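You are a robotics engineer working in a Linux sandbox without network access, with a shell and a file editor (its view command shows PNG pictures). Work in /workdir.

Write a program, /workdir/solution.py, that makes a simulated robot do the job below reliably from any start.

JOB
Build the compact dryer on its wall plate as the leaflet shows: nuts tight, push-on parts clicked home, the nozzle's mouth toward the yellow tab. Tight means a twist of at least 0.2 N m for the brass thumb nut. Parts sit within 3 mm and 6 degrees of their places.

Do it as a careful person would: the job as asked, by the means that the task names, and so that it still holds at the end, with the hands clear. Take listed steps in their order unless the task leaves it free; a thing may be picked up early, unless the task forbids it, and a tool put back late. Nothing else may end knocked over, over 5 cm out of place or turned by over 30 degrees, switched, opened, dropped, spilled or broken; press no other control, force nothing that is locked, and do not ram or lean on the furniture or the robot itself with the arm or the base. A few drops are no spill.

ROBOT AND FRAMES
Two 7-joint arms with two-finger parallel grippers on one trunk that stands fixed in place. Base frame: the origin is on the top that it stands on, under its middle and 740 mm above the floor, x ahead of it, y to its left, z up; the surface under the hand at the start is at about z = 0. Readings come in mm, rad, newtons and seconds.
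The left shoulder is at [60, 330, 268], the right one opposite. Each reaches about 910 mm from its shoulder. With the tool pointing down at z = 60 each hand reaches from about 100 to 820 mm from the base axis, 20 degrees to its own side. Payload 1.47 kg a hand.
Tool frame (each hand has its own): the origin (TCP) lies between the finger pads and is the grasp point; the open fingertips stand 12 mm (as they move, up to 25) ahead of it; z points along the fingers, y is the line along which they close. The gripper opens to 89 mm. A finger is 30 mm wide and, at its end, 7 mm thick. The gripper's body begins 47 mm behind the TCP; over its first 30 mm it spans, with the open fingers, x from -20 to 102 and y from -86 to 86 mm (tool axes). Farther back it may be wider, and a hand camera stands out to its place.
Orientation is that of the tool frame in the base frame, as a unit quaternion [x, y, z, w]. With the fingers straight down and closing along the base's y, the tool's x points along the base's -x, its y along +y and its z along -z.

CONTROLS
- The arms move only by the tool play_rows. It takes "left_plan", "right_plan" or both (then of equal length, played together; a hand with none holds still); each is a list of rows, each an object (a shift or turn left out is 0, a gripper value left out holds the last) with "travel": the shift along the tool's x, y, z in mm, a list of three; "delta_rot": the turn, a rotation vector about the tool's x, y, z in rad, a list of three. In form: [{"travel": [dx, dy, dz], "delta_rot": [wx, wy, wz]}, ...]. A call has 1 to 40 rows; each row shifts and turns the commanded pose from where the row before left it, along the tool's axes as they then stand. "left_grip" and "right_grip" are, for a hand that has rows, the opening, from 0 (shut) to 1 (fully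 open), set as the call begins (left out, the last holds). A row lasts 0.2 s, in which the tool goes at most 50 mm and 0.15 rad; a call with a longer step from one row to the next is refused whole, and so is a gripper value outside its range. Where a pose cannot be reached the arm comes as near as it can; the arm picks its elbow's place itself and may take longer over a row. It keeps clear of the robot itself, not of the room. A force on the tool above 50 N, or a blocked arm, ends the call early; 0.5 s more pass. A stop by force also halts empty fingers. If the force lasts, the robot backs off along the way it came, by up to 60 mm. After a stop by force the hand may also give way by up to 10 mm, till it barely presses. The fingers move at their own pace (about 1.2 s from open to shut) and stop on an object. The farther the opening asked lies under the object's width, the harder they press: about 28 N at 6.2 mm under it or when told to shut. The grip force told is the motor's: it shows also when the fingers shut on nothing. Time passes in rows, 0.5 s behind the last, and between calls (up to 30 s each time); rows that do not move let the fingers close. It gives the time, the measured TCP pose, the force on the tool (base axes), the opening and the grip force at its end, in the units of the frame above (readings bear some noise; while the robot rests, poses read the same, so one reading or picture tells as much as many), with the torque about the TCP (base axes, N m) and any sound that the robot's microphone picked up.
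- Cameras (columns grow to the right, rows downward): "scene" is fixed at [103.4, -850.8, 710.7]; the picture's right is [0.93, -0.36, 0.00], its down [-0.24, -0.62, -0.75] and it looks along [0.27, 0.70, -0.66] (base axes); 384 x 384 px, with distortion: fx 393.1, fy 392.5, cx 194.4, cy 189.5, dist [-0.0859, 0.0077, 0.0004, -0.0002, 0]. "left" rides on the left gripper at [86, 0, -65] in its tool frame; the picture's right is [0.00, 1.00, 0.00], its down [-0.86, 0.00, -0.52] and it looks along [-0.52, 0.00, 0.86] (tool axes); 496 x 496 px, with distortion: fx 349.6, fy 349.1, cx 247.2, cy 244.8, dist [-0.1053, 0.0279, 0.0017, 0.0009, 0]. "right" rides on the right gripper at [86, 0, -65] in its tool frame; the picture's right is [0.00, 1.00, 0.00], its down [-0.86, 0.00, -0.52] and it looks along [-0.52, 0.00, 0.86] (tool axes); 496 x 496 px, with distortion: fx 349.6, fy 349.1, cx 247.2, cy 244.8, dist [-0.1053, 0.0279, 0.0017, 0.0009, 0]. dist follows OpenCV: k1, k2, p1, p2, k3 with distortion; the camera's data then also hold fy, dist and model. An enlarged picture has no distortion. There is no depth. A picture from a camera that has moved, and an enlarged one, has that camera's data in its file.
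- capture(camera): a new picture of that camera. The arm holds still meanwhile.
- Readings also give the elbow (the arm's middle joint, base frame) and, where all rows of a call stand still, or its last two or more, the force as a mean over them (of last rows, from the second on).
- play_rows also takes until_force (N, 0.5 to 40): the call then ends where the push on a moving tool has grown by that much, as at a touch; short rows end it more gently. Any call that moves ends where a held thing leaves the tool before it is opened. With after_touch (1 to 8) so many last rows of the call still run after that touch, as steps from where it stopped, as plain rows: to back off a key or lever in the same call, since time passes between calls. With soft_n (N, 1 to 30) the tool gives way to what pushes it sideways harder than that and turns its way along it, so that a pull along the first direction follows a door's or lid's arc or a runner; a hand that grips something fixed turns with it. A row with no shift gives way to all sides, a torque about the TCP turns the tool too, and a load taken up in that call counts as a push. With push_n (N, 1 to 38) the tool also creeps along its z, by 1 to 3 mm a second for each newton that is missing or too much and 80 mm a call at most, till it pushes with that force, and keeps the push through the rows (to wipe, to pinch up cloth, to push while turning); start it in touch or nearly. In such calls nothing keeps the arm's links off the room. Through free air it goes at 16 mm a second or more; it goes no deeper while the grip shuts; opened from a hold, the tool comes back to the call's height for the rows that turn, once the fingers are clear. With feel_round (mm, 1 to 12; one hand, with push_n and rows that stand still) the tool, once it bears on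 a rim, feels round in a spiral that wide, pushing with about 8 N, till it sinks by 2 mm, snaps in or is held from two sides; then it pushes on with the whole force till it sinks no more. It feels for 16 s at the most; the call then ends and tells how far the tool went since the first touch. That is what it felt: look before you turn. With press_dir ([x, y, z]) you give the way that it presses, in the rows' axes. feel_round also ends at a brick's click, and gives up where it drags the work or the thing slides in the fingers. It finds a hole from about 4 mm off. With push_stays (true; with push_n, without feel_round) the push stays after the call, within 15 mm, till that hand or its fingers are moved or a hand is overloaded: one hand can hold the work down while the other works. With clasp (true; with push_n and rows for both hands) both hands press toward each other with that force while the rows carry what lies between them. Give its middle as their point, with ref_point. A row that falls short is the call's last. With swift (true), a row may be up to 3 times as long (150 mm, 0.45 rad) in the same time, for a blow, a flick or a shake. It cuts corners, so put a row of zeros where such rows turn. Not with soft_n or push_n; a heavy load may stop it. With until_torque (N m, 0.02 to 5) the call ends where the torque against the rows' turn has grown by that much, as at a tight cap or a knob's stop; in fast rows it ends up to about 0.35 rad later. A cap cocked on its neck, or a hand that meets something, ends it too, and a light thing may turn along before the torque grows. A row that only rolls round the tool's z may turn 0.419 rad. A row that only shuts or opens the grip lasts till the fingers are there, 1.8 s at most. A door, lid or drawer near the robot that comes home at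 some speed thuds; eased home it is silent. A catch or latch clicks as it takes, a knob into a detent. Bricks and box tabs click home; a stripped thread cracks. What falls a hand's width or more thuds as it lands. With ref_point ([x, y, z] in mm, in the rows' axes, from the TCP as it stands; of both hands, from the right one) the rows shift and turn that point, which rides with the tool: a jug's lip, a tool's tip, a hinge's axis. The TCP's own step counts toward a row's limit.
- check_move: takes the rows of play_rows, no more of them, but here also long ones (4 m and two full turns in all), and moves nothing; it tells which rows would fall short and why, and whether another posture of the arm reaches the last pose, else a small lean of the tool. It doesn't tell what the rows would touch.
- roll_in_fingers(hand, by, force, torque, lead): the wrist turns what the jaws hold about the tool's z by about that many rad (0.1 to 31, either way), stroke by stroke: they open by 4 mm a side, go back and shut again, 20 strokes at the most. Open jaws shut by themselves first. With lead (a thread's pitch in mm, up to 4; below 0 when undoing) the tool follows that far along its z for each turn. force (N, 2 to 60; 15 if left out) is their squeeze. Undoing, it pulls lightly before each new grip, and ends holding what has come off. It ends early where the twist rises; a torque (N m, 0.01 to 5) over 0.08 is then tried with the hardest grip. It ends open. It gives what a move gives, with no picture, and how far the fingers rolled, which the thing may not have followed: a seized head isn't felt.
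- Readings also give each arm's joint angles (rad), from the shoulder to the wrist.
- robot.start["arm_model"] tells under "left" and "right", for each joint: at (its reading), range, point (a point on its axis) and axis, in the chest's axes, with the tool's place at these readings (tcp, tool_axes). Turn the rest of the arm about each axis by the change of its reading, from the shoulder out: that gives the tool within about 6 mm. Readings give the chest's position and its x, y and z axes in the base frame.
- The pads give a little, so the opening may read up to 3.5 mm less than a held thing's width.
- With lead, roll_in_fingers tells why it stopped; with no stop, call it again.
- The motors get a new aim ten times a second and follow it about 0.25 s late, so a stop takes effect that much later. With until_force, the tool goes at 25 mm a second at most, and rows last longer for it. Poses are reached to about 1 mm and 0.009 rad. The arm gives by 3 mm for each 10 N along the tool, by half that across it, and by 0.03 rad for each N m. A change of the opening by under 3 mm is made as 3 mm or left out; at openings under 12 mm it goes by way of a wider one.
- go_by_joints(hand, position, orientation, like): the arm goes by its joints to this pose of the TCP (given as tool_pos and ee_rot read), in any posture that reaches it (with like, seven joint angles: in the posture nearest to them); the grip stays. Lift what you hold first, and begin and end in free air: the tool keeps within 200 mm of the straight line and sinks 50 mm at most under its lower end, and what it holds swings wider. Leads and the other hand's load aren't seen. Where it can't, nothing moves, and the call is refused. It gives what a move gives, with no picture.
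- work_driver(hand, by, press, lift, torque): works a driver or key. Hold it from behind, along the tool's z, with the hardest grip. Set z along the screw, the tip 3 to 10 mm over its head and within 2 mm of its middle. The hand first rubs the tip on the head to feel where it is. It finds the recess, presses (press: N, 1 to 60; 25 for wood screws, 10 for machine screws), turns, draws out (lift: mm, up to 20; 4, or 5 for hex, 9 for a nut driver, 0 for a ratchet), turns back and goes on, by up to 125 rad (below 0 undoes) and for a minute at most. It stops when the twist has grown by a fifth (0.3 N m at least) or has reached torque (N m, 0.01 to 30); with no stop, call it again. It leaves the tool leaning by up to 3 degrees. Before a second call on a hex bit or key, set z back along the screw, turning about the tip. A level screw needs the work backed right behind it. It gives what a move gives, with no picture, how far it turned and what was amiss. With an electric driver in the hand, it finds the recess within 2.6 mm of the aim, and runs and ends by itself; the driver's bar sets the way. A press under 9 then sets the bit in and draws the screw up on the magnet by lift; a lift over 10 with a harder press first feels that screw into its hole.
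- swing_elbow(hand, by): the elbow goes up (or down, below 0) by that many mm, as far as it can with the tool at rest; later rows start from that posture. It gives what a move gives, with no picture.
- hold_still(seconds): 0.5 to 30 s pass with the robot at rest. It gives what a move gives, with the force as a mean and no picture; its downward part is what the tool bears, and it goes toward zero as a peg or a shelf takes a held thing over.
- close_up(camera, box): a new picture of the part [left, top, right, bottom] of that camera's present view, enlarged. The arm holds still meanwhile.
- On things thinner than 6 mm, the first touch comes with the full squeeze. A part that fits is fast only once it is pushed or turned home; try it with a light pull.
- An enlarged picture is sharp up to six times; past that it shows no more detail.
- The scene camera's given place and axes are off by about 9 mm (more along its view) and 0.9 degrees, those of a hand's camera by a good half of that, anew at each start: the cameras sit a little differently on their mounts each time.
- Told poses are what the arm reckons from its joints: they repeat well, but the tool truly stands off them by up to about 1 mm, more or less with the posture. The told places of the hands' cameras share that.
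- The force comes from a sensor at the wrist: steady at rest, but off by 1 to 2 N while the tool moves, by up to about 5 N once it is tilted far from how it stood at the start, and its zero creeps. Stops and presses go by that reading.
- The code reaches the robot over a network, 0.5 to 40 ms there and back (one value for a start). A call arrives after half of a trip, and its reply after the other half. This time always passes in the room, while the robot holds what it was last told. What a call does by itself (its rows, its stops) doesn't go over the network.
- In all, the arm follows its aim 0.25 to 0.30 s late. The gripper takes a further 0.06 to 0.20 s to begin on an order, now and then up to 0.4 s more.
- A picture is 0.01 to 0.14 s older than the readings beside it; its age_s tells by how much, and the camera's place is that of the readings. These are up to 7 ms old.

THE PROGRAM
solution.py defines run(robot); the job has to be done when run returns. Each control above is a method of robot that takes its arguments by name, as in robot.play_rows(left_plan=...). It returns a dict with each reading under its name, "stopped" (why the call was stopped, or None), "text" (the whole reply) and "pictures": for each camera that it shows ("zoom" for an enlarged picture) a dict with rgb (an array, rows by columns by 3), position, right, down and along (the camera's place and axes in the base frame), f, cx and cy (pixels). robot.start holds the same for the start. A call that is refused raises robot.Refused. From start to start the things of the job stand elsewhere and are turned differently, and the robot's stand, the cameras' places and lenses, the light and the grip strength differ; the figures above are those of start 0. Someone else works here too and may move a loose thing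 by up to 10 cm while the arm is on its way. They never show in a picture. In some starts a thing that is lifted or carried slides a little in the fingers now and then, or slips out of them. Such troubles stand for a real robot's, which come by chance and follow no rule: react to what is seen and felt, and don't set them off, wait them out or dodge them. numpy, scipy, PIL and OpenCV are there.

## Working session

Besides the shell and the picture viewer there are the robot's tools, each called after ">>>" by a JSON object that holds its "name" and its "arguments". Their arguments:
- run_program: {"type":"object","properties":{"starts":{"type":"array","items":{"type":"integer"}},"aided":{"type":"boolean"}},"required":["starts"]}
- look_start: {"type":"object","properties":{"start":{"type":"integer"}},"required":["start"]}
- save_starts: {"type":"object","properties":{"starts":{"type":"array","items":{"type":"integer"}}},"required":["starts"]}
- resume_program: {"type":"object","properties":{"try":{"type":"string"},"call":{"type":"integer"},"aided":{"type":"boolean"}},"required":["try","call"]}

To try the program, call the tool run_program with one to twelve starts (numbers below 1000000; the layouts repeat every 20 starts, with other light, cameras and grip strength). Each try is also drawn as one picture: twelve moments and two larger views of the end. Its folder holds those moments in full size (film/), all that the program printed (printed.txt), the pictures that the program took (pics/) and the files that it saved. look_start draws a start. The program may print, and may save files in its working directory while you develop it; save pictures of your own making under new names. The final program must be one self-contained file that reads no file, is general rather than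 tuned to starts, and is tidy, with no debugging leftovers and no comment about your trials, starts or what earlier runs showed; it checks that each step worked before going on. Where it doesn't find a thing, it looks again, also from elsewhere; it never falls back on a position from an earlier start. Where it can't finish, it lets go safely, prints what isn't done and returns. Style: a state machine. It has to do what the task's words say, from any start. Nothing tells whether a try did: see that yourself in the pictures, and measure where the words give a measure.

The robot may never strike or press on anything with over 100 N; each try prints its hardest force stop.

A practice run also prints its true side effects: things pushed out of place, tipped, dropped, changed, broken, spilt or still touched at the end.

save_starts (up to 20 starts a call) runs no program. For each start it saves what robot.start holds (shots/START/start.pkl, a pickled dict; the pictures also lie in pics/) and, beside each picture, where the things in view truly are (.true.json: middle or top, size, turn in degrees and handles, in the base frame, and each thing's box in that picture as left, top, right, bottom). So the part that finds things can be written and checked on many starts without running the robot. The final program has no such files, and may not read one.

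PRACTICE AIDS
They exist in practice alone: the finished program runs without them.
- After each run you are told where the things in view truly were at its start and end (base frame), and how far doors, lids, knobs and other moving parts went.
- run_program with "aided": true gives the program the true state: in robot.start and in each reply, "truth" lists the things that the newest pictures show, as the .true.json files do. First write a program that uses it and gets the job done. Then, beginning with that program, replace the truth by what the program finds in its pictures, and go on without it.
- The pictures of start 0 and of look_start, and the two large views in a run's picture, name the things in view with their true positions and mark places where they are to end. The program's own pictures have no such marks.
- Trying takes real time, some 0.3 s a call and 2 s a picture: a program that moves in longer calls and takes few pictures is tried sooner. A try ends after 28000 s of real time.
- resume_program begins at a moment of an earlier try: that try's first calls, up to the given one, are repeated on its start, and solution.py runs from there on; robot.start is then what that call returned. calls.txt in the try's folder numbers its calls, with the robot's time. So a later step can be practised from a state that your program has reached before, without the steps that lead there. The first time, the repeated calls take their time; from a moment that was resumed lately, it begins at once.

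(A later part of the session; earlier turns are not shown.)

View /workdir/pics/a.png

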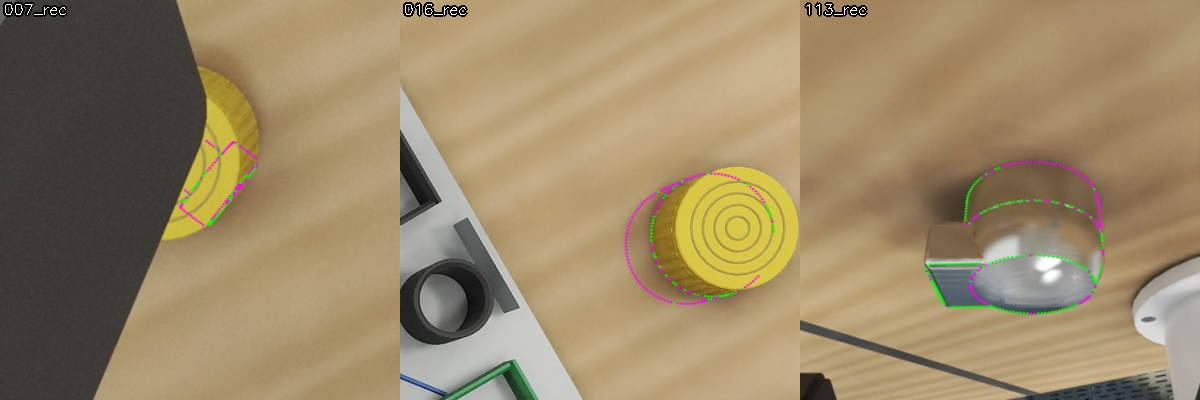

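```bash
cd /workdir && wc -l src/*.py && cat dev/mk.sh && cat src/a_geometry.py src/b_things.py
```

```text
   219 src/a_geometry.py
   236 src/b_things.py
   153 src/c_vision.py
   277 src/d_search.py
   314 src/e_arm.py
   160 src/f_parts.py
   139 src/g_plan.py
   647 src/h_job.py
  2145 total
#!/bin/bash
# mk.sh [checkpoint.pkl] [extra.py]: development build -> solution.py
cd /workdir; { cat src/[a-y]*.py dev/dbg.py; echo "RESUME = '/workdir/$1'"; [ -n "$2" ] && cat $2; } > solution.py; python3 -m py_compile solution.py
import collections
import copy
import functools
import itertools

import cv2
import numpy as np
from scipy import ndimage
from scipy.spatial import ConvexHull
from scipy.spatial.transform import Rotation

# ---------------------------------------------------------------------------
# Poses: 4 x 4 matrices, lengths in mm, angles in degrees unless named rad
# ---------------------------------------------------------------------------

X, Y, Z = np.eye(3)


def frame(position=(0, 0, 0), axes=None):
    pose = np.eye(4)
    pose[:3, 3] = position
    if axes is not None:
        pose[:3, :3] = axes
    return pose


def shift(x=0.0, y=0.0, z=0.0):
    return frame((x, y, z))


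def spin(rotvec):
    return cv2.Rodrigues(np.asarray(rotvec, float))[0]


def turn(axis, degrees):
    return frame(axes=spin(np.asarray(axis) * np.radians(degrees)))


def rotvec_of(axes):
    return Rotation.from_matrix(axes[:3, :3]).as_rotvec()


def invert(pose):
    return frame(-pose[:3, :3].T @ pose[:3, 3], pose[:3, :3].T)


def place(pose, points):
    return np.asarray(points, float) @ pose[:3, :3].T + pose[:3, 3]


def nudge(pose, step):
    """The pose shifted by step[:3] and turned about its own origin by step[3:] (rad), in the outer axes."""
    return frame(pose[:3, 3] + step[:3], spin(step[3:]) @ pose[:3, :3])


def between(start, end, share):
    return nudge(start, share * np.r_[end[:3, 3] - start[:3, 3], rotvec_of(end @ invert(start))])


def gap(a, b):
    """Distance (mm) and angle (degrees) between two poses."""
    return np.linalg.norm(a[:3, 3] - b[:3, 3]), np.degrees(np.linalg.norm(rotvec_of(a @ invert(b))))


def heading(vector):
    return np.degrees(np.arctan2(vector[1], vector[0]))


def wrap(degrees):
    return (degrees + 180) % 360 - 180


def unit(vectors):
    return vectors / np.maximum(np.linalg.norm(vectors, axis=-1, keepdims=True), 1e-9)


def tipping(start, end):
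    """The least turn that takes one direction to the other."""
    return frame(axes=Rotation.align_vectors([end], [start])[0].as_matrix())


def circle(radius, z, at=(0, 0), count=24):
    angles = np.arange(count) * 2 * np.pi / count
    return np.c_[at[0] + radius * np.cos(angles), at[1] + radius * np.sin(angles), np.full(count, float(z))]


def rectangle(length, width, z, at=(0, 0)):
    return np.array([[at[0] + i * length / 2, at[1] + j * width / 2, z]
                     for i, j in ((-1, -1), (1, -1), (1, 1), (-1, 1))], float)


def brick(xs, ys, zs):
    return np.array(list(itertools.product(xs, ys, zs)), float)


class Solid:
    """A convex body, given by its corners, with a convex hole if it has one."""

    SKIN = 0.2

    def __init__(self, corners, hole=None):
        self.corners, self.hole_corners = np.asarray(corners, float), hole
        self.planes = self.planes_of(self.corners)
        self.hole = None if hole is None else self.planes_of(hole)

    def moved(self, pose):
        return Solid(place(pose, self.corners), None if self.hole is None else place(pose, self.hole_corners))

    @staticmethod
    def planes_of(corners):
        return np.unique(ConvexHull(corners).equations.round(5), axis=0)

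    @staticmethod
    def passage(planes, points, rays, skin):
        """Where each ray enters and leaves the body, as shares of its length."""
        height = points @ planes[:, :3].T + planes[:, 3] + skin
        slope = rays @ planes[:, :3].T
        slope[np.abs(slope) < 1e-9] = 1e-9
        crossing = -height / slope
        return np.where(slope < 0, crossing, 0).max(1).clip(0), np.where(slope > 0, crossing, 1).min(1)

    def encloses(self, points, depth):
        """Which of the points lie deeper than that in the body."""
        inside = (points @ self.planes[:, :3].T + self.planes[:, 3]).max(1) < -depth
        return inside if self.hole is None else inside & ((points @ self.hole[:, :3].T + self.hole[:, 3]).max(1) > depth)

    def hides(self, points, eye):
        enter, leave = self.passage(self.planes, points, eye - points, self.SKIN)
        hidden = enter < leave
        if self.hole is not None:
            hole_enter, hole_leave = self.passage(self.hole, points, eye - points, -self.SKIN)
            hidden &= (hole_enter > enter) | (hole_leave < leave)
        return hidden


class Shape:
    """What a thing looks like (its edges and round walls) and the room it takes (its solids)."""

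    def __init__(self, spacing=2.0):
        self.spacing = spacing
        self.points = np.zeros((0, 3))
        self.tangents = np.zeros((0, 3))
        self.walls = np.zeros((0, 5))
        self.solids = []

    def count(self, length):
        return max(2, int(round(length / self.spacing)))

    def add(self, points, tangents):
        self.points = np.vstack([self.points, points])
        self.tangents = np.vstack([self.tangents, np.broadcast_to(tangents, points.shape)])

    def line(self, start, end):
        start, end = np.asarray(start, float), np.asarray(end, float)
        count = self.count(np.linalg.norm(end - start))
        self.add(start + np.outer((np.arange(count) + 0.5) / count, end - start), unit(end - start))

    def loop(self, corners):
        for start, end in zip(corners, np.roll(corners, -1, axis=0)):
            self.line(start, end)

    def ring(self, radius, z, at=(0, 0)):
        points = circle(radius, z, at, max(12, self.count(2 * np.pi * radius)))
        self.add(points, np.cross(Z, unit(points - (*at, z))))

    def lathe(self, profile, at=(0, 0), bore=None, rings=None):
        """A round body from its outline of (radius, z); rings picks the corners of it that show as edges."""
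        for index in range(len(profile)) if rings is None else rings:
            self.ring(*profile[index], at)
        for (r0, z0), (r1, z1) in zip(profile, profile[1:]):
            if z1 - z0 > 3.5:
                count = self.count(z1 - z0)
                share = (np.arange(count) + 0.5) / count
                self.walls = np.vstack([self.walls, np.c_[np.tile(at, (count, 1)), r0 + (r1 - r0) * share,
                                                          z0 + (z1 - z0) * share,
                                                          np.full(count, (r1 - r0) / (z1 - z0))]])
        hole = bore and np.vstack([circle(bore * 1.01, z, at) for z in (profile[0][1] - 1, profile[-1][1] + 1)])
        self.solids.append(Solid(np.vstack([circle(r, z, at) for r, z in profile]), hole))

    def prism(self, layers, hole=None):
        """A body with flat faces from its horizontal sections, lowest first."""
        for layer in layers:
            self.loop(layer)
        for lower, upper in zip(layers, layers[1:]):
            if upper[0, 2] - lower[0, 2] > 5:
                for start, end in zip(lower, upper):
                    self.line(start, end)
        self.solids.append(Solid(np.vstack(layers), hole))

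    def include(self, other, pose):
        """Take in another shape that stands upright at this pose."""
        self.add(place(pose, other.points), other.tangents @ pose[:3, :3].T)
        centres = place(pose, other.walls[:, [0, 1, 3]])
        self.walls = np.vstack([self.walls, np.c_[centres[:, :2], other.walls[:, 2], centres[:, 2], other.walls[:, 4]]])
        self.solids += [solid.moved(pose) for solid in other.solids]

    def corners(self):
        return np.vstack([solid.corners for solid in self.solids])

    def edges(self, eye):
        """Edge points and their directions for an eye at this place: sharp edges and the outlines of walls."""
        points, tangents = [self.points], [self.tangents]
        centre, (radius, z, slope) = self.walls[:, :2], self.walls[:, 2:].T
        toward = eye[:2] - centre
        cosine = (radius + slope * (eye[2] - z)) / np.maximum(np.linalg.norm(toward, axis=1), 1e-6)
        shows = np.abs(cosine) < 0.95
        for side in (-1, 1):
            angle = np.arctan2(toward[:, 1], toward[:, 0]) + side * np.arccos(cosine.clip(-1, 1))
            out = np.c_[np.cos(angle), np.sin(angle)]
            points.append(np.c_[centre + radius[:, None] * out, z][shows])
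            tangents.append(unit(np.c_[slope[:, None] * out, np.ones(len(z))])[shows])
        return np.vstack(points), np.vstack(tangents)

    def hides(self, points, eye):
        hidden = np.zeros(len(points), bool)
        for solid in self.solids:
            hidden[~hidden] = solid.hides(points[~hidden], eye)
        return hidden


# ---------------------------------------------------------------------------
# The things. Each has its origin under its middle, z up, and x away from the yellow tab once it is fitted.
# ---------------------------------------------------------------------------

PLATE_TOP = 4.0
STUDS = ((36, -32), (36, 76))
POST_TOP, STUD_TOP = 66.6, 82.0


def plate_shape():
    shape = Shape(3.0)
    shape.prism([rectangle(184, 204, z) for z in (0, PLATE_TOP)])
    shape.prism([rectangle(16, 60, z, (-100, 0)) for z in (0, PLATE_TOP - 0.4)])
    for at, outer, inner, top in (((-48, 0), 24.5, 21, 18), ((36, 22), 26.9, 24, 19.9), ((-12, -66), 17, 14.2, 21.9)):
        shape.lathe([(outer, PLATE_TOP), (outer, top)], at, bore=inner)
        shape.ring(inner, PLATE_TOP, at)
        shape.ring(inner + 0.6, top - 0.6, at)
    for at, length, width, top in (((48, -68), 43, 35, 16), ((-60, -60), 23, 39, 14), ((-50, 62), 33, 21, 16)):
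        hole = [rectangle(length - 5.8, width - 5.8, z, at) for z in (PLATE_TOP, top + 1)]
        shape.prism([rectangle(length, width, z, at) for z in (PLATE_TOP, top)], np.vstack(hole))
        shape.loop(hole[0])
    for at in STUDS:
        shape.lathe([(6, PLATE_TOP), (6, POST_TOP)], at)
        shape.lathe([(3, POST_TOP), (3, STUD_TOP - 1), (2, STUD_TOP)], at, rings=[2])
    for side in (-1, 1):
        shape.solids.append(Solid(brick((80 * side, 84 * side), (-39, 51), (PLATE_TOP, 18))))
        shape.solids.append(Solid(brick((-29, 15), (90 * side, 94 * side), (PLATE_TOP, 18))))
    return shape


def block_shape(length, width, height):
    shape = Shape(1.5)
    shape.prism([rectangle(length - 2.4, width - 2.4, 0), rectangle(length, width, 2), rectangle(length, width, height)])
    return shape


def panel(x, ys, zs):
    return np.array([[x, ys[i], zs[j]] for i, j in ((0, 0), (1, 0), (1, 1), (0, 1))], float)


def fuse_shape():
    shape = block_shape(26, 14, 32)
    shape.loop(rectangle(18, 6.2, 32.1))
    return shape


def terminal_shape():
    shape = block_shape(16, 32, 28)
    for y in (-10, 0, 10):
        shape.ring(3.1, 28.1, (0, y))
    return shape


def timer_shape():
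    shape = block_shape(36, 28, 42)
    shape.ring(8, 42.1)
    for x in (-18.1, 18.1):
        shape.loop(panel(x, (-12, 12), (20, 36)))
    return shape


def motor_shape():
    shape = Shape(1.5)
    shape.lathe([(21.5, 0), (23, 1.5), (23, 34.4), (21.5, 35.9)], rings=[1, 2, 3])
    shape.lathe([(6, 35.9), (6, 37.2)], rings=[1])
    shape.lathe([(3, 37.2), (3, 52), (2, 53)], rings=[2])
    for radius, z in ((23, 17.5), (23, 29.5), (18.8, 35.9), (11.1, 35.9)):
        shape.ring(radius, z)
    return shape


def capacitor_shape():
    shape = Shape(1.5)
    shape.lathe([(12.4, 0), (13.5, 1.1), (13.5, 50.9), (12.4, 52)], rings=[1, 2])
    for radius, z in ((13.5, 42), (13.5, 47.9), (10.8, 52.1)):
        shape.ring(radius, z)
    return shape


def fan_shape():
    shape = Shape(1.5)
    shape.lathe([(28, 0), (28, 21.6)], bore=22.4)
    shape.lathe([(8, 2), (8, 15.6)], rings=[1])
    shape.lathe([(27.5, 0), (27.5, 2.2)], rings=[])
    for radius, z in ((22.4, 21.6), (28, 2.2), (28, 20.2), (3.35, 15.6)):
        shape.ring(radius, z)
    return shape


def housing_shape():
    shape = Shape(1.8)
    shape.lathe([(34.45, 0), (34.45, 44.4), (33, 45.8)], rings=[0, 1])
    shape.lathe([(20.5, 46), (20.5, 58.8), (19.5, 59.8)], bore=17, rings=[0, 1])
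    shape.ring(17.05, 59.8)
    shape.prism([rectangle(28, 29.7, z, (-43, -17.1)) for z in (1, 32.4)])
    for side in (-1, 1):
        shape.lathe([(9.5, 42.3), (9.5, 45.7)], (0, 54 * side), bore=4.1)
        shape.solids.append(Solid(brick((-8, 8), (30 * side, 49 * side), (42.3, 45.9))))
        for z in (42.3, 45.8):
            shape.ring(4.1, z, (0, 54 * side))
            for x in (-8, 8):
                shape.line((x, 35 * side, z), (x, 48 * side, z))
    return shape


def nut_shape():
    shape = Shape(1.0)
    shape.lathe([(7.6, 0), (7.6, 8.9)], rings=[0])
    shape.lathe([(12.4, 8.9), (12.4, 18.8), (11.5, 19.8)], rings=[0, 2])
    shape.ring(3.4, 19.8)
    return shape


def heater_shape():
    shape = Shape(1.5)
    shape.lathe([(18.4, 0), (20, 1.6), (20, 78)], rings=[1, 2])
    shape.ring(20, 16)
    shape.ring(17, 78)
    return shape


def filter_shape():
    shape = Shape(1.5)
    shape.lathe([(26.45, 0), (26.45, 18)])
    for radius in (5, 10, 15, 20):
        shape.ring(radius, 18)
    return shape


COVER_TOP = 96.3
COLLAR, BEZEL = (-48, 0), (-48, 56.7)


def cover_shape():
    shape = Shape(3.0)
    corners = [np.vstack([circle(radius, z, corner[:2], 12) for corner in rectangle(159, 179, 0)])
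               for radius, z in ((8, 0), (8, COVER_TOP - 4), (5.5, COVER_TOP - 0.5))]
    shape.solids.append(Solid(np.vstack(corners)))
    for z, inset in ((0, 0), (COVER_TOP - 2.6, 0.65)):
        for side in (-1, 1):
            shape.line((side * (87.5 - inset), -86, z), (side * (87.5 - inset), 86, z))
            shape.line((-76, side * (97.5 - inset), z), (76, side * (97.5 - inset), z))
    for slot in range(7):
        outline = rectangle(2.8, 65.7, COVER_TOP - 0.25, (15.3 + 7 * slot, 22.1))
        for side, shape.spacing in enumerate((0.6, 5.0, 0.6, 5.0)):
            shape.line(outline[side - 4], outline[side - 3])
    shape.spacing = 1.2
    shape.lathe([(22.95, COVER_TOP), (22.95, 110.5), (21.8, 111.8)], COLLAR, bore=18.7, rings=[0, 1])
    shape.lathe([(15.25, COVER_TOP), (15.25, 105.7)], BEZEL, bore=10.5, rings=[1])
    for radius, z, at in ((18.7, 111.8, COLLAR), (18.6, 96.4, COLLAR), (11.75, 105.7, BEZEL), (10.25, 104.1, BEZEL)):
        shape.ring(radius, z, at)
    return shape


def button_shape():
    shape = Shape(1.0)
    shape.lathe([(9.5, 0), (9.5, 7.9)], rings=[0])
    shape.lathe([(14, 7.9), (14, 16.4), (12, 18.4)])
    return shape


def nozzle_shape():
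    shape = Shape(1.5)
    shape.lathe([(27.05, 0), (27.05, 17.4), (26.9, 26), (23, 36.8), (12, 41), (1, 42)], rings=[0, 1, 3])
    shape.solids.append(Solid(brick((-37, -10), (-17.2, 17.2), (20, 35.7))))
    shape.spacing = 1.0
    shape.line((-36.4, -15, 36), (-36.4, 15, 36))
    for side in (-1, 1):
        shape.line((-35, 17.15 * side, 36), (-17, 17.15 * side, 36))
    shape.spacing = 2.0
    for y in range(-12, 13, 6):
        shape.loop(panel(-37.3, (y - 2.1, y + 2.1), (21.7, 34.9)))
    return shape


def leaflet_shape():
    """The leaflet on its stand and the wall behind it, with the origin at the middle of the leaflet's foot."""
    shape = Shape(8.0)
    shape.loop(np.array([[0, -210, 0], [0, 210, 0], [153, 210, 265], [153, -210, 265]], float))
    for x in range(0, 150, 10):
        shape.solids.append(Solid(brick((x + 3, 195), (-210, 210), (0, min(1.73 * (x + 3), 265)))))
    shape.solids.append(Solid(brick((185, 400), (-1000, 1000), (0, 600))))
    return shape


def robot_shape(bases):
    """The trunk and the upright parts of the arms, in the base frame."""
    shape = Shape()
    shape.solids += [Solid(np.vstack([circle(54, z) for z in (0, 100)])), Solid(brick((-60, 68), (-48, 48), (100, 140))),
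                     Solid(brick((-60, 20), (-25, 25), (140, 300)))]
    for base in bases:
        shape.solids += [Solid(np.vstack([circle(66, z, base) for z in (0, 14)])),
                         Solid(np.vstack([circle(58, z, base) for z in (0, 240)]))]
    return shape


def fingertip(width):
    """How far the fingertips stand ahead of the tool's origin at this opening."""
    return np.interp(width, (0, 22, 44.5, 66.3, 88.7), (24.5, 25.2, 23.4, 19.4, 12.2))


def gripper_shape(width):
    """The fingers and the body that they stand on, in the tool's frame."""
    shape, tip, pad = Shape(), fingertip(width), width / 2
    for side in (-1, 1):
        link = [(pad + 3, tip - 42), (pad + 19, tip - 42), (pad + 49, tip - 66), (pad + 44, tip - 84), (20, -90)]
        shape.solids += [Solid(brick((-15, 15), (side * pad, side * (pad + 7.5)), (tip - 11, tip))),
                         Solid(brick((-15, 15), (side * pad, side * (pad + 15)), (tip - 48, tip - 11))),
                         Solid([(x, side * y, z) for x in (-10, 10) for y, z in link])]
    shape.solids.append(Solid(np.vstack([rectangle(40, 104, -46), rectangle(76, 104, -145)])))
    return shape


def wrist_shape():
    """The camera and the rest of the hand, in the tool's frame."""
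    shape, camera = Shape(), [(109, -85), (98, -67), (72, -83), (84, -101)]
    shape.solids += [Solid(np.vstack([circle(40, z, count=10) for z in (-145, -290)])),
                     Solid(brick((-12, 12), (-57, 57), (-180, -152))),
                     Solid(brick((-60, -30), (-18, 18), (-122, -81))),
                     Solid([(x, y, z) for y in (-16, 16) for x, z in camera]),
                     Solid([(x, y, z) for y in (-6, 6) for x, z in ((80, -88), (80, -102), (35, -112), (35, -130))])]
    return shape


def skin(shape, spacing):
    """Points all over the shape's solids, about that far apart."""
    points = []
    for solid in shape.solids:
        for a, b, c in solid.corners[ConvexHull(solid.corners).simplices]:
            steps = int(max(np.linalg.norm(a - b), np.linalg.norm(b - c), np.linalg.norm(c - a)) / spacing) + 1
            shares = np.array([(i, j, steps - i - j) for i in range(steps + 1) for j in range(steps + 1 - i)]) / steps
            points.append(shares @ (a, b, c))
    points = np.vstack(points)
    return np.vstack([shape.corners(), points[np.unique((points / spacing).round(), axis=0, return_index=True)[1]]])
```

```bash
cd /workdir && cat src/c_vision.py
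```

```text
# ---------------------------------------------------------------------------
# Pictures, and fitting a shape's edges to them
# ---------------------------------------------------------------------------

class View:
    """One picture, freed of distortion, with the place of its camera and the things that block its sight."""

    def __init__(self, picture, mount=np.eye(4), blockers=(), wood=None):
        self.rgb = np.ascontiguousarray(picture["rgb"])
        self.focal = float(picture["f"])
        self.centre = np.array([picture["cx"], picture["cy"]], float)
        if picture.get("dist") is not None:
            lens = np.array([[self.focal, 0, self.centre[0]], [0, picture["fy"], self.centre[1]], [0, 0, 1]])
            ideal = np.array([[self.focal, 0, self.centre[0]], [0, self.focal, self.centre[1]], [0, 0, 1]])
            self.rgb = cv2.undistort(self.rgb, lens, np.asarray(picture["dist"], float), None, ideal)
        axes = Rotation.from_matrix(np.array([picture["right"], picture["down"], picture["along"]]).T).as_matrix()
        self.told = frame(picture["position"], axes)
        self.pose = self.told @ mount
        self.blockers = list(blockers)
        self.size = np.array(self.rgb.shape[1::-1])
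        self.wood, self.tint, self.blurred = wood, None, {}

    def searched_for(self, tint, known):
        """This picture, set up for finding the one thing, in the colours of the mask tint, that isn't known."""
        view = copy.copy(self)
        view.tint, view.blockers = tint, [self.blockers[0], *known]
        return view

    @property
    def eye(self):
        return self.pose[:3, 3]

    def pixels(self, local):
        return self.centre + self.focal * local[..., :2] / np.maximum(local[..., 2:], 1.0)

    def project(self, points):
        return self.pixels(place(invert(self.pose), points))

    def on_level(self, pixels, z):
        """The points at height z that these pixels show."""
        flat = (np.asarray(pixels, float) - self.centre) / self.focal
        rays = np.concatenate([flat, np.ones(flat.shape[:-1] + (1,))], -1) @ self.pose[:3, :3].T
        return self.eye + rays * ((z - self.eye[2]) / np.minimum(rays[..., 2], -1e-3))[..., None]

    def contains(self, pixels, margin=2):
        return np.all((pixels >= margin) & (pixels <= self.size - 1 - margin), axis=-1)

    def blocked(self, points):
        hidden = np.zeros(len(points), bool)
        for shape, pose in self.blockers:
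            back = invert(pose)
            hidden |= shape.hides(place(back, points), place(back, self.eye))
        return hidden

    def tone(self, step):
        """The picture with its dark tones stretched, smoothed for sampling every step pixels."""
        level = max(0, int(round(2 * np.log2(step))))
        if level not in self.blurred:
            tone = np.sqrt(self.rgb.astype(np.float32) / 255 + 0.02)
            self.blurred[level] = cv2.GaussianBlur(tone, (0, 0), 0.75 * 2 ** (level / 2))
        return self.blurred[level]


def sample(image, pixels):
    pixels = pixels.astype(np.float32)
    return cv2.remap(image, pixels[..., 0], pixels[..., 1], cv2.INTER_LINEAR, borderMode=cv2.BORDER_REPLICATE)


class Match:
    """The visible edge points of a shape in one view, each with the picture's edge nearest to it."""

    FAINT, CLEAR = 0.008, 0.035

    def __init__(self, view, shape, pose, reach):
        eye = place(invert(pose), view.eye)
        points, tangents = shape.edges(eye)
        world = place(pose, points)
        pixels = view.project(world)
        along = view.project(world + 0.1 * tangents @ pose[:3, :3].T) - pixels
        depth = place(invert(view.pose), world)[:, 2]
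        seen = view.contains(pixels, 4) & (depth > 20) & (np.linalg.norm(along, axis=1) * depth > 0.02 * view.focal)
        seen[seen] = ~shape.hides(points[seen], eye)
        seen[seen] = ~view.blocked(world[seen])
        self.view, self.index, self.points = view, np.flatnonzero(seen), points[seen]
        along, pixels = unit(along[seen]), pixels[seen]
        self.normals = along[:, ::-1] * (1, -1)
        self.scale = view.focal / np.median(depth[seen] if seen.any() else 300)
        self.span = max(reach * self.scale, 2.5)
        self.offsets, self.weights = self.search(pixels, along) if seen.any() else (np.zeros(0), np.zeros(0))
        self.targets = pixels + self.offsets[:, None] * self.normals

    def search(self, pixels, along):
        step = max(1.0, self.span / 9)
        half = int(np.ceil(self.span / step)) + 2
        across = np.arange(-half, half + 1) * step
        line = pixels[:, None] + across[None, :, None] * self.normals[:, None]
        tone = self.view.tone(step)
        profile = sum(sample(tone, line + k * step * along[:, None]) for k in (-1.5, 0, 1.5)) / 3
        slope = np.linalg.norm(profile[:, 2:] - profile[:, :-2], axis=2)
        before, here, after = slope[:, :-2], slope[:, 1:-1], slope[:, 2:]
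        strength = np.tanh((here - self.FAINT).clip(0) / self.CLEAR) * ((here >= before) & (here > after))
        offsets = across[2:-2] + step * 0.5 * (before - after) / np.minimum(before - 2 * here + after, -1e-6)
        merit = strength * (1 + here.clip(0, 0.3)) * np.exp(-2 * (across[2:-2] / self.span) ** 2)
        best = np.arange(len(pixels)), merit.argmax(1)
        return offsets[best].clip(-self.span, self.span), strength[best]

    def misses(self, pose, camera=None):
        """How far (pixels) each point lies from its edge, with the shape and the camera at these poses."""
        local = place(invert(self.view.pose if camera is None else camera) @ pose, self.points)
        return ((self.view.pixels(local) - self.targets) * self.normals).sum(1)

    def support(self):
        """For each point, from 0 to 1, how well an edge of the picture bears it out."""
        return self.weights * np.exp(-0.5 * (self.offsets / max(0.3 * self.scale, 0.8)) ** 2)


def solve(misses, matches, values, doubt, rounds=3):
    """Robust least squares: misses(values) gives the matches' misses; doubt is each value's prior spread."""
    weights = np.concatenate([match.weights for match in matches])
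    widths = np.concatenate([np.full(len(match.weights), 0.3 * match.span) for match in matches])
    for _ in range(rounds):
        now = misses(values)
        slopes = np.array([(misses(values + 1e-4 * step) - now) / 1e-4 for step in np.diag(doubt)]).T
        trust = weights / (widths ** 2 + now ** 2) ** 2 * widths ** 2
        normal = slopes.T @ (slopes * trust[:, None]) + np.eye(len(values))
        values = values - doubt * np.linalg.solve(normal, slopes.T @ (trust * now) + values / doubt)
    return values


ON_TABLE = np.array([20, 20, 0.05, 1e-4, 1e-4, 0.5])
ANYHOW = np.array([10, 10, 10, 0.2, 0.2, 0.3])


def fit(shape, views, pose, doubt=ON_TABLE, reaches=(5, 3, 2, 1.2, 0.8), axes=np.eye(3)):
    """Move the shape till its edges lie on the pictures'. Returns the pose and the share of edges borne out.

    doubt says how far it may shift along, and turn about, the given axes; reaches are the search widths (mm).
    """
    def moved(values):
        return nudge(pose, np.r_[axes @ values[:3], axes @ values[3:]])

    values = np.zeros(6)
    for reach in reaches:
        matches = [Match(view, shape, moved(values), reach) for view in views]
        values = solve(lambda v: np.concatenate([match.misses(moved(v)) for match in matches]),
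                       matches, values, np.asarray(doubt, float))
    return moved(values), agreement(shape, views, moved(values))


def agreement(shape, views, pose):
    support = np.concatenate([Match(view, shape, pose, 0.8).support() for view in views])
    return support.sum() / max(len(support), 30)
```

```bash
cd /workdir && cat src/d_search.py
```

```text
# ---------------------------------------------------------------------------
# Finding things: by their colours first, then by their edges
# ---------------------------------------------------------------------------

# Each colour as log(red / green) and log(blue / green), counted from the table's wood.
HUES = {"wood": (0.03, 0.0), "pale": (-0.19, 0.38), "brown": (0.3, -0.06), "orange": (0.72, -0.18), "red": (1.0, 0.28),
        "yellow": (0.0, -0.72), "green": (-1.0, -0.28), "teal": (-1.0, 0.4), "blue": (-0.7, 0.95)}
COLOURS = [*HUES, "dark"]


def best_first(entries):
    """The entries, each a tuple that starts with a score, in falling order of that."""
    return sorted(entries, key=lambda entry: -entry[0])


def wood_colour(view):
    """The mean colour of the table's wood as this camera sees it."""
    rgb = cv2.blur(view.rgb, (5, 5)).reshape(-1, 3).astype(float)
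    return np.median(rgb[(rgb[:, 0] > 1.05 * rgb[:, 1]) & (rgb[:, 1] > 1.15 * rgb[:, 2]) & (rgb[:, 1] > 40)], axis=0)


def colour_map(view):
    """For each pixel, the index of its colour in COLOURS."""
    light = np.log((cv2.GaussianBlur(view.rgb.astype(np.float32), (0, 0), 0.8) + 2) / np.float32(view.wood + 2))
    hue = light[..., ::2] - light[..., 1:2]
    labels = np.argmin([np.square(hue - np.float32(mark)).sum(2) for mark in HUES.values()], axis=0)
    brightest = light.max(2)
    labels[(brightest < -1.4) | (labels == COLOURS.index("pale")) & (brightest < -0.5)] = COLOURS.index("dark")
    return labels


def coloured(labels, colours):
    return np.isin(labels, [COLOURS.index(colour) for colour in colours])


def silhouette(view, things, margin=0):
    """The pixels that the things cover, and so many more round them."""
    mask = np.zeros(view.size[::-1], np.uint8)
    for shape, pose in things:
        for solid in shape.solids:
            local = place(invert(view.pose) @ pose, solid.corners)
            if local[:, 2].max() > 5:
                local[:, 2] = local[:, 2].clip(5)
                outline = cv2.convexHull(view.pixels(local).clip(-9000, 9000).round().astype(np.int32))
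                cv2.fillConvexPoly(mask, outline, 1)
    return cv2.distanceTransform(1 - mask, cv2.DIST_L2, 3) <= margin


class Spot:
    """A patch of a picture that isn't bare table: its middle, the widest disc (mm) that fits in, and its colours."""

    def __init__(self, view, labels, unknown, core, depth):
        rows, columns = np.nonzero(core)
        self.pixel = np.array([columns.mean(), rows.mean()])
        self.girth = 2 * depth * place(invert(view.pose), view.on_level(self.pixel, 20))[2] / view.focal
        away = cv2.distanceTransform(np.uint8(~core), cv2.DIST_L2, 3) / depth
        self.patch, around = away < 0.8, (away > 1.3) & (away < 1.8)
        self.stands_alone = unknown[around].sum() < 0.3 * around.sum()
        self.shares = np.bincount(labels[self.patch], minlength=len(COLOURS)) / self.patch.sum()

    def share(self, colours):
        return sum(self.shares[COLOURS.index(colour)] for colour in colours)


def spots(view, labels, known):
    """The patches that neither the table nor the known things account for, widest first."""
    mask = cv2.morphologyEx(np.uint8(labels > 0), cv2.MORPH_CLOSE, np.ones((3, 3)))
    holes = ndimage.label(mask == 0)[0]
    mask[np.bincount(holes.ravel())[holes] < 400] = 1
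    mask[silhouette(view, [*known, *view.blockers], 5) | (view.rgb.max(2) == 0)] = 0
    found, unknown = [], mask.copy()
    while len(found) < 60:
        depth = cv2.distanceTransform(np.pad(mask, 1), cv2.DIST_L2, 5)[1:-1, 1:-1]
        if depth.max() < 4:
            break
        cores = ndimage.label(depth > 0.8 * depth.max())[0]
        found.append(Spot(view, labels, unknown, cores == cores.flat[depth.argmax()], depth.max()))
        mask[cv2.dilate(np.uint8(found[-1].patch), np.ones((5, 5))) > 0] = 0
    return found


def colour_agreement(view, tint, shape, pose):
    """The share of a thing's outline that the mask tint fills, less half that share of its surroundings."""
    sighted = ~silhouette(view, view.blockers[:1], 3)
    margin = view.focal / np.linalg.norm(view.eye - pose[:3, 3])
    inside = silhouette(view, [(shape, pose)]) & sighted
    around = silhouette(view, [(shape, pose)], 7 * margin) & ~silhouette(view, [(shape, pose), *view.blockers], 2 * margin)
    return tint[inside].sum() / max(inside.sum(), 60) - 0.5 * tint[around].sum() / max(around.sum(), 1)


def edge_layer(along):
    """Which of eight directions lies across each of these directions of the picture."""
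    return (np.arctan2(-along[:, 0], along[:, 1]) * 8 / np.pi).round().astype(int) % 8


@functools.lru_cache(maxsize=6)
def score_maps(view, step):
    """The picture shrunk by step: for each of eight directions, what an edge point across it scores.

    If the view has a tint (a mask of the colours looked for), the edges of known things count for nothing, and two
    more maps tell what a point within the outline and a point just outside it score.
    """
    size = np.ceil(view.size / step).astype(int)
    grid = np.dstack(np.meshgrid(np.arange(size[0]), np.arange(size[1]))) * step
    down, right = np.gradient(sample(view.tone(step), grid), axis=(0, 1))
    slopes = np.array([np.linalg.norm(right * np.cos(angle) + down * np.sin(angle), axis=2)
                       for angle in np.arange(8) * np.pi / 8])
    maps = np.tanh((2 * (slopes - 0.7 * np.roll(slopes, 4, axis=0)) - Match.FAINT).clip(0) / Match.CLEAR) - 0.3
    if view.tint is None:
        return maps
    known = np.zeros(maps.shape, bool)
    for shape, pose in view.blockers[1:]:
        match = Match(view, shape, pose, 1.0)
        columns, rows = (match.targets / step).round().astype(int).clip(0, size - 1).T
        known[edge_layer(match.normals[:, ::-1] * (-1, 1)), rows, columns] = True
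    maps[ndimage.maximum_filter(known, 3, mode="wrap") & (maps > 0)] = 0
    tint = sample(cv2.blur(np.float32(view.tint), (int(step + 0.5),) * 2), grid)
    return np.concatenate([maps, [1.5 * (tint - 1), -0.7 * tint]])


def outline_samples(pixels, margin):
    """Pixels well inside the outline of the given ones, and as many just outside it."""
    rays = circle(1, 0)[:, :2]
    middle = (pixels.min(0) + pixels.max(0)) / 2
    rim = pixels[((pixels - middle) @ rays.T).argmax(0)]
    rim = (rim + np.roll(rim, 2, axis=0)) / 2
    return (np.vstack([middle + share * (rim - middle) for share in (0.4, 0.85)]),
            np.vstack([rim + widths * margin * np.roll(rays, 1, axis=0) for widths in (1, 2)]))


def scan(shape, view, poses, grain, spread):
    """Slide each pose over the table, in steps of grain up to spread; returns (score, best pose) for each."""
    step = max(1.0, round(8 * grain * view.focal / np.linalg.norm(view.eye - poses[0][:3, 3])) / 8)
    reach = int(spread / grain) + 1
    maps = np.pad(score_maps(view, step), ((0, 0), (reach + 1, reach + 1), (reach + 1, reach + 1)))
    windows = np.lib.stride_tricks.sliding_window_view(maps, (2 * reach + 1,) * 2, axis=(1, 2))
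    results = []
    for pose in poses:
        eye = place(invert(pose), view.eye)
        points, tangents = shape.edges(eye)
        some = slice(None, None, len(points) // 260 + 1)
        shown = ~shape.hides(points[some], eye)
        world = place(pose, points[some][shown])
        pixels = view.project(world)
        layer = edge_layer(view.project(world + 0.1 * tangents[some][shown] @ pose[:3, :3].T) - pixels)
        if view.tint is not None:
            inner, outer = outline_samples(pixels, 3 * step)
            pixels, layer = np.vstack([pixels, inner, outer]), np.r_[layer, [8] * len(inner), [9] * len(outer)]
        inside = view.contains(pixels)
        columns, rows = (pixels[inside] / step).round().astype(int).T + 1
        score = windows[layer[inside], rows, columns].sum(0)
        best = np.array(np.unravel_index(score.argmax(), score.shape))[::-1]
        middle = world.mean(0)
        moved = view.on_level(view.project(middle) + (best - reach) * step, middle[2]) - middle
        results.append((score.max(), shift(*moved) @ pose))
    return results


def track(shape, views, pose, spread=5.0, doubt=ON_TABLE):
    """Find again a thing that has shifted by up to spread from this pose. Returns its pose and its agreement."""
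    pose = scan(shape, views[0], [pose], 0.8, spread)[0][1]
    return fit(shape, views, pose, doubt, (2.5, 1.6, 1.2, 0.8))


def settle(shape, views, found, doubt):
    """Improve on a fit (a pose and its agreement) that may have caught on the wrong ones of close edges."""
    for step in circle(1.3, 0, count=6):
        other = fit(shape, views, shift(*step) @ found[0], doubt, (1.1, 0.9, 0.8))
        found = max(found, other, key=lambda entry: entry[1])
    return found


def locate(shape, views, rests, middle, spread=None, tries=5):
    """The resting pose near the middle (a point on the table) that the pictures bear out best, and how well.

    rests lists the ways in which the thing can rest, each with the turn after which it looks the same again.
    """
    grain = max(0.7, np.ptp(shape.corners(), axis=0).max() / 56)
    poses = [shift(*middle) @ turn(Z, yaw) @ rest for rest, period in rests for yaw in range(0, period, 5)]
    chosen = []
    for _, pose in best_first(scan(shape, views[0], poses, grain, spread or 18 * grain)):
        if len(chosen) < tries and all(gap(pose, other)[1] > 14 for other in chosen):
            chosen.append(pose)
    fits = [track(shape, views, fit(shape, views, pose, reaches=grain * np.array([2.5, 1.8, 1.2]))[0], 2 * grain)
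            for pose in chosen]
    return max(fits, key=lambda entry: evidence(shape, views, entry[0]))


def all_turns(period):
    """A fair spread of the ways in which a thing can be turned, if it looks the same after period about its axis."""
    spins = period // 16 or 1
    count = min(2500 // spins, 800)
    return [turn(Z, 137.5 * index) @ turn(Y, np.degrees(np.arccos(1 - (2 * index + 1) / count))) @ turn(Z, yaw)
            for index in range(count) for yaw in np.arange(spins) * period / spins]


def sunk(points, things):
    """Which of the points lie within the table or one of the things."""
    inside = points[:, 2] < -1.5
    for shape, pose in things:
        local = place(invert(pose), points)
        for solid in shape.solids:
            inside |= solid.encloses(local, 1.5)
    return inside


def locate_anyhow(part, views, middles, spread):
    """The likeliest pose of a part, turned any way and within spread of one of the middles, and its merit.

    The first picture gives the line of sight and the turn, the others how far along that line it is.
    """
    shape, centre, things = part.shape, part.centre, views[0].blockers[1:]
    eye, grain, guesses = views[0].eye, max(1.2, part.size / 40), []
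    for middle in middles:
        poses = [shift(*middle) @ axes @ shift(*-centre) for axes in all_turns(part.period)]
        for score, pose in best_first(scan(shape, views[0], poses, grain, spread))[:150]:
            there = place(pose, centre)
            guesses.append((score, shift(*there) @ tipping(middle - eye, there - eye) @ shift(*-there) @ pose))
    chosen, ranked, rated = [], [], []
    for score, pose in best_first(guesses):
        near = [other for _, other in chosen if np.linalg.norm(place(pose - other, centre)) < 12]
        if len(chosen) < 50 and len(near) < 25 and all(gap(pose, other)[1] > 10 for other in near):
            chosen.append((score, pose))
    for score, pose in chosen:
        poses = [shift(*depth * unit(place(pose, centre) - eye)) @ pose for depth in np.arange(-36, 37, 2 * grain)]
        scores = sum(np.array([entry[0] for entry in scan(shape, view, poses, grain, grain / 2)]) for view in views[1:])
        samples = part.skin[::len(part.skin) // 25 + 1]
        buried = sunk(np.vstack([place(at, samples) for at in poses]), things).reshape(len(poses), -1).mean(1)
        scores -= 200 * buried
        ranked.append((score + scores.max(), poses[scores.argmax()]))
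    for _, guess in best_first(ranked)[:16]:
        pose, agreed = fit(shape, views, guess, ANYHOW, grain * np.array([3, 2.2, 1.6, 1.1, 0.8, 0.6]))
        tinted = np.mean([colour_agreement(view, view.tint, shape, pose) for view in views])
        log("hunt", agreed, tinted, sunk(place(pose, part.skin), things).mean(), evidence(shape, views, pose), place(pose, part.centre), pose[:3, 2])  #DEV
        rated.append((agreed + 0.3 * tinted - 2 * sunk(place(pose, part.skin), things).mean(), pose))
    return best_first(rated)[0][::-1]


def evidence(shape, views, pose):
    """The edge points borne out, less a price for each that should show."""
    return sum((Match(view, shape, pose, 0.8).support() - 0.4).sum() for view in views)


def calibrate(shape, views, pose):
    """Find how a hand's camera sits on its mount from views of one fixed thing that lies near this pose.

    Returns the thing's pose and the camera's offset from its told place; the views are corrected.
    """
    doubt = np.r_[ON_TABLE, 4, 4, 7, 0.012, 0.012, 0.012, np.tile([0.3] * 3 + [0.001] * 3, len(views))]
    values = np.zeros(len(doubt))

    def arrange(v):
        mount = nudge(np.eye(4), v[6:12])
        for view, wobble in zip(views, v[12:].reshape(-1, 6)):
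            view.pose = nudge(view.told @ mount, wobble)
        return nudge(pose, v[:6]), mount

    def misses(v):
        placed = arrange(v)[0]
        return np.concatenate([match.misses(placed) for match in matches])

    matches = []
    for view in views:
        guesses = [shift(*depth * view.pose[:3, 2]) @ pose @ turn(Z, yaw)
                   for depth in range(-24, 25, 4) for yaw in (-1, 0, 1)]
        ranked = best_first(scan(shape, view, guesses, 1.0, 28))
        fits = [fit(shape, [view], guess, ANYHOW, (2.5, 2, 1.5, 1.2, 0.8)) for _, guess in ranked[:3]]
        matches.append(Match(view, shape, max(fits, key=lambda entry: entry[1])[0], 1.0))
    for span in (100, 20, 6):
        for match in matches:
            match.span = span
        values = solve(misses, matches, values, doubt, rounds=2)
    for reach in (1.5, 1.0, 0.8):
        matches = [Match(view, shape, arrange(values)[0], reach) for view in views]
        values = solve(misses, matches, values, doubt, rounds=2)
    return arrange(values)
```

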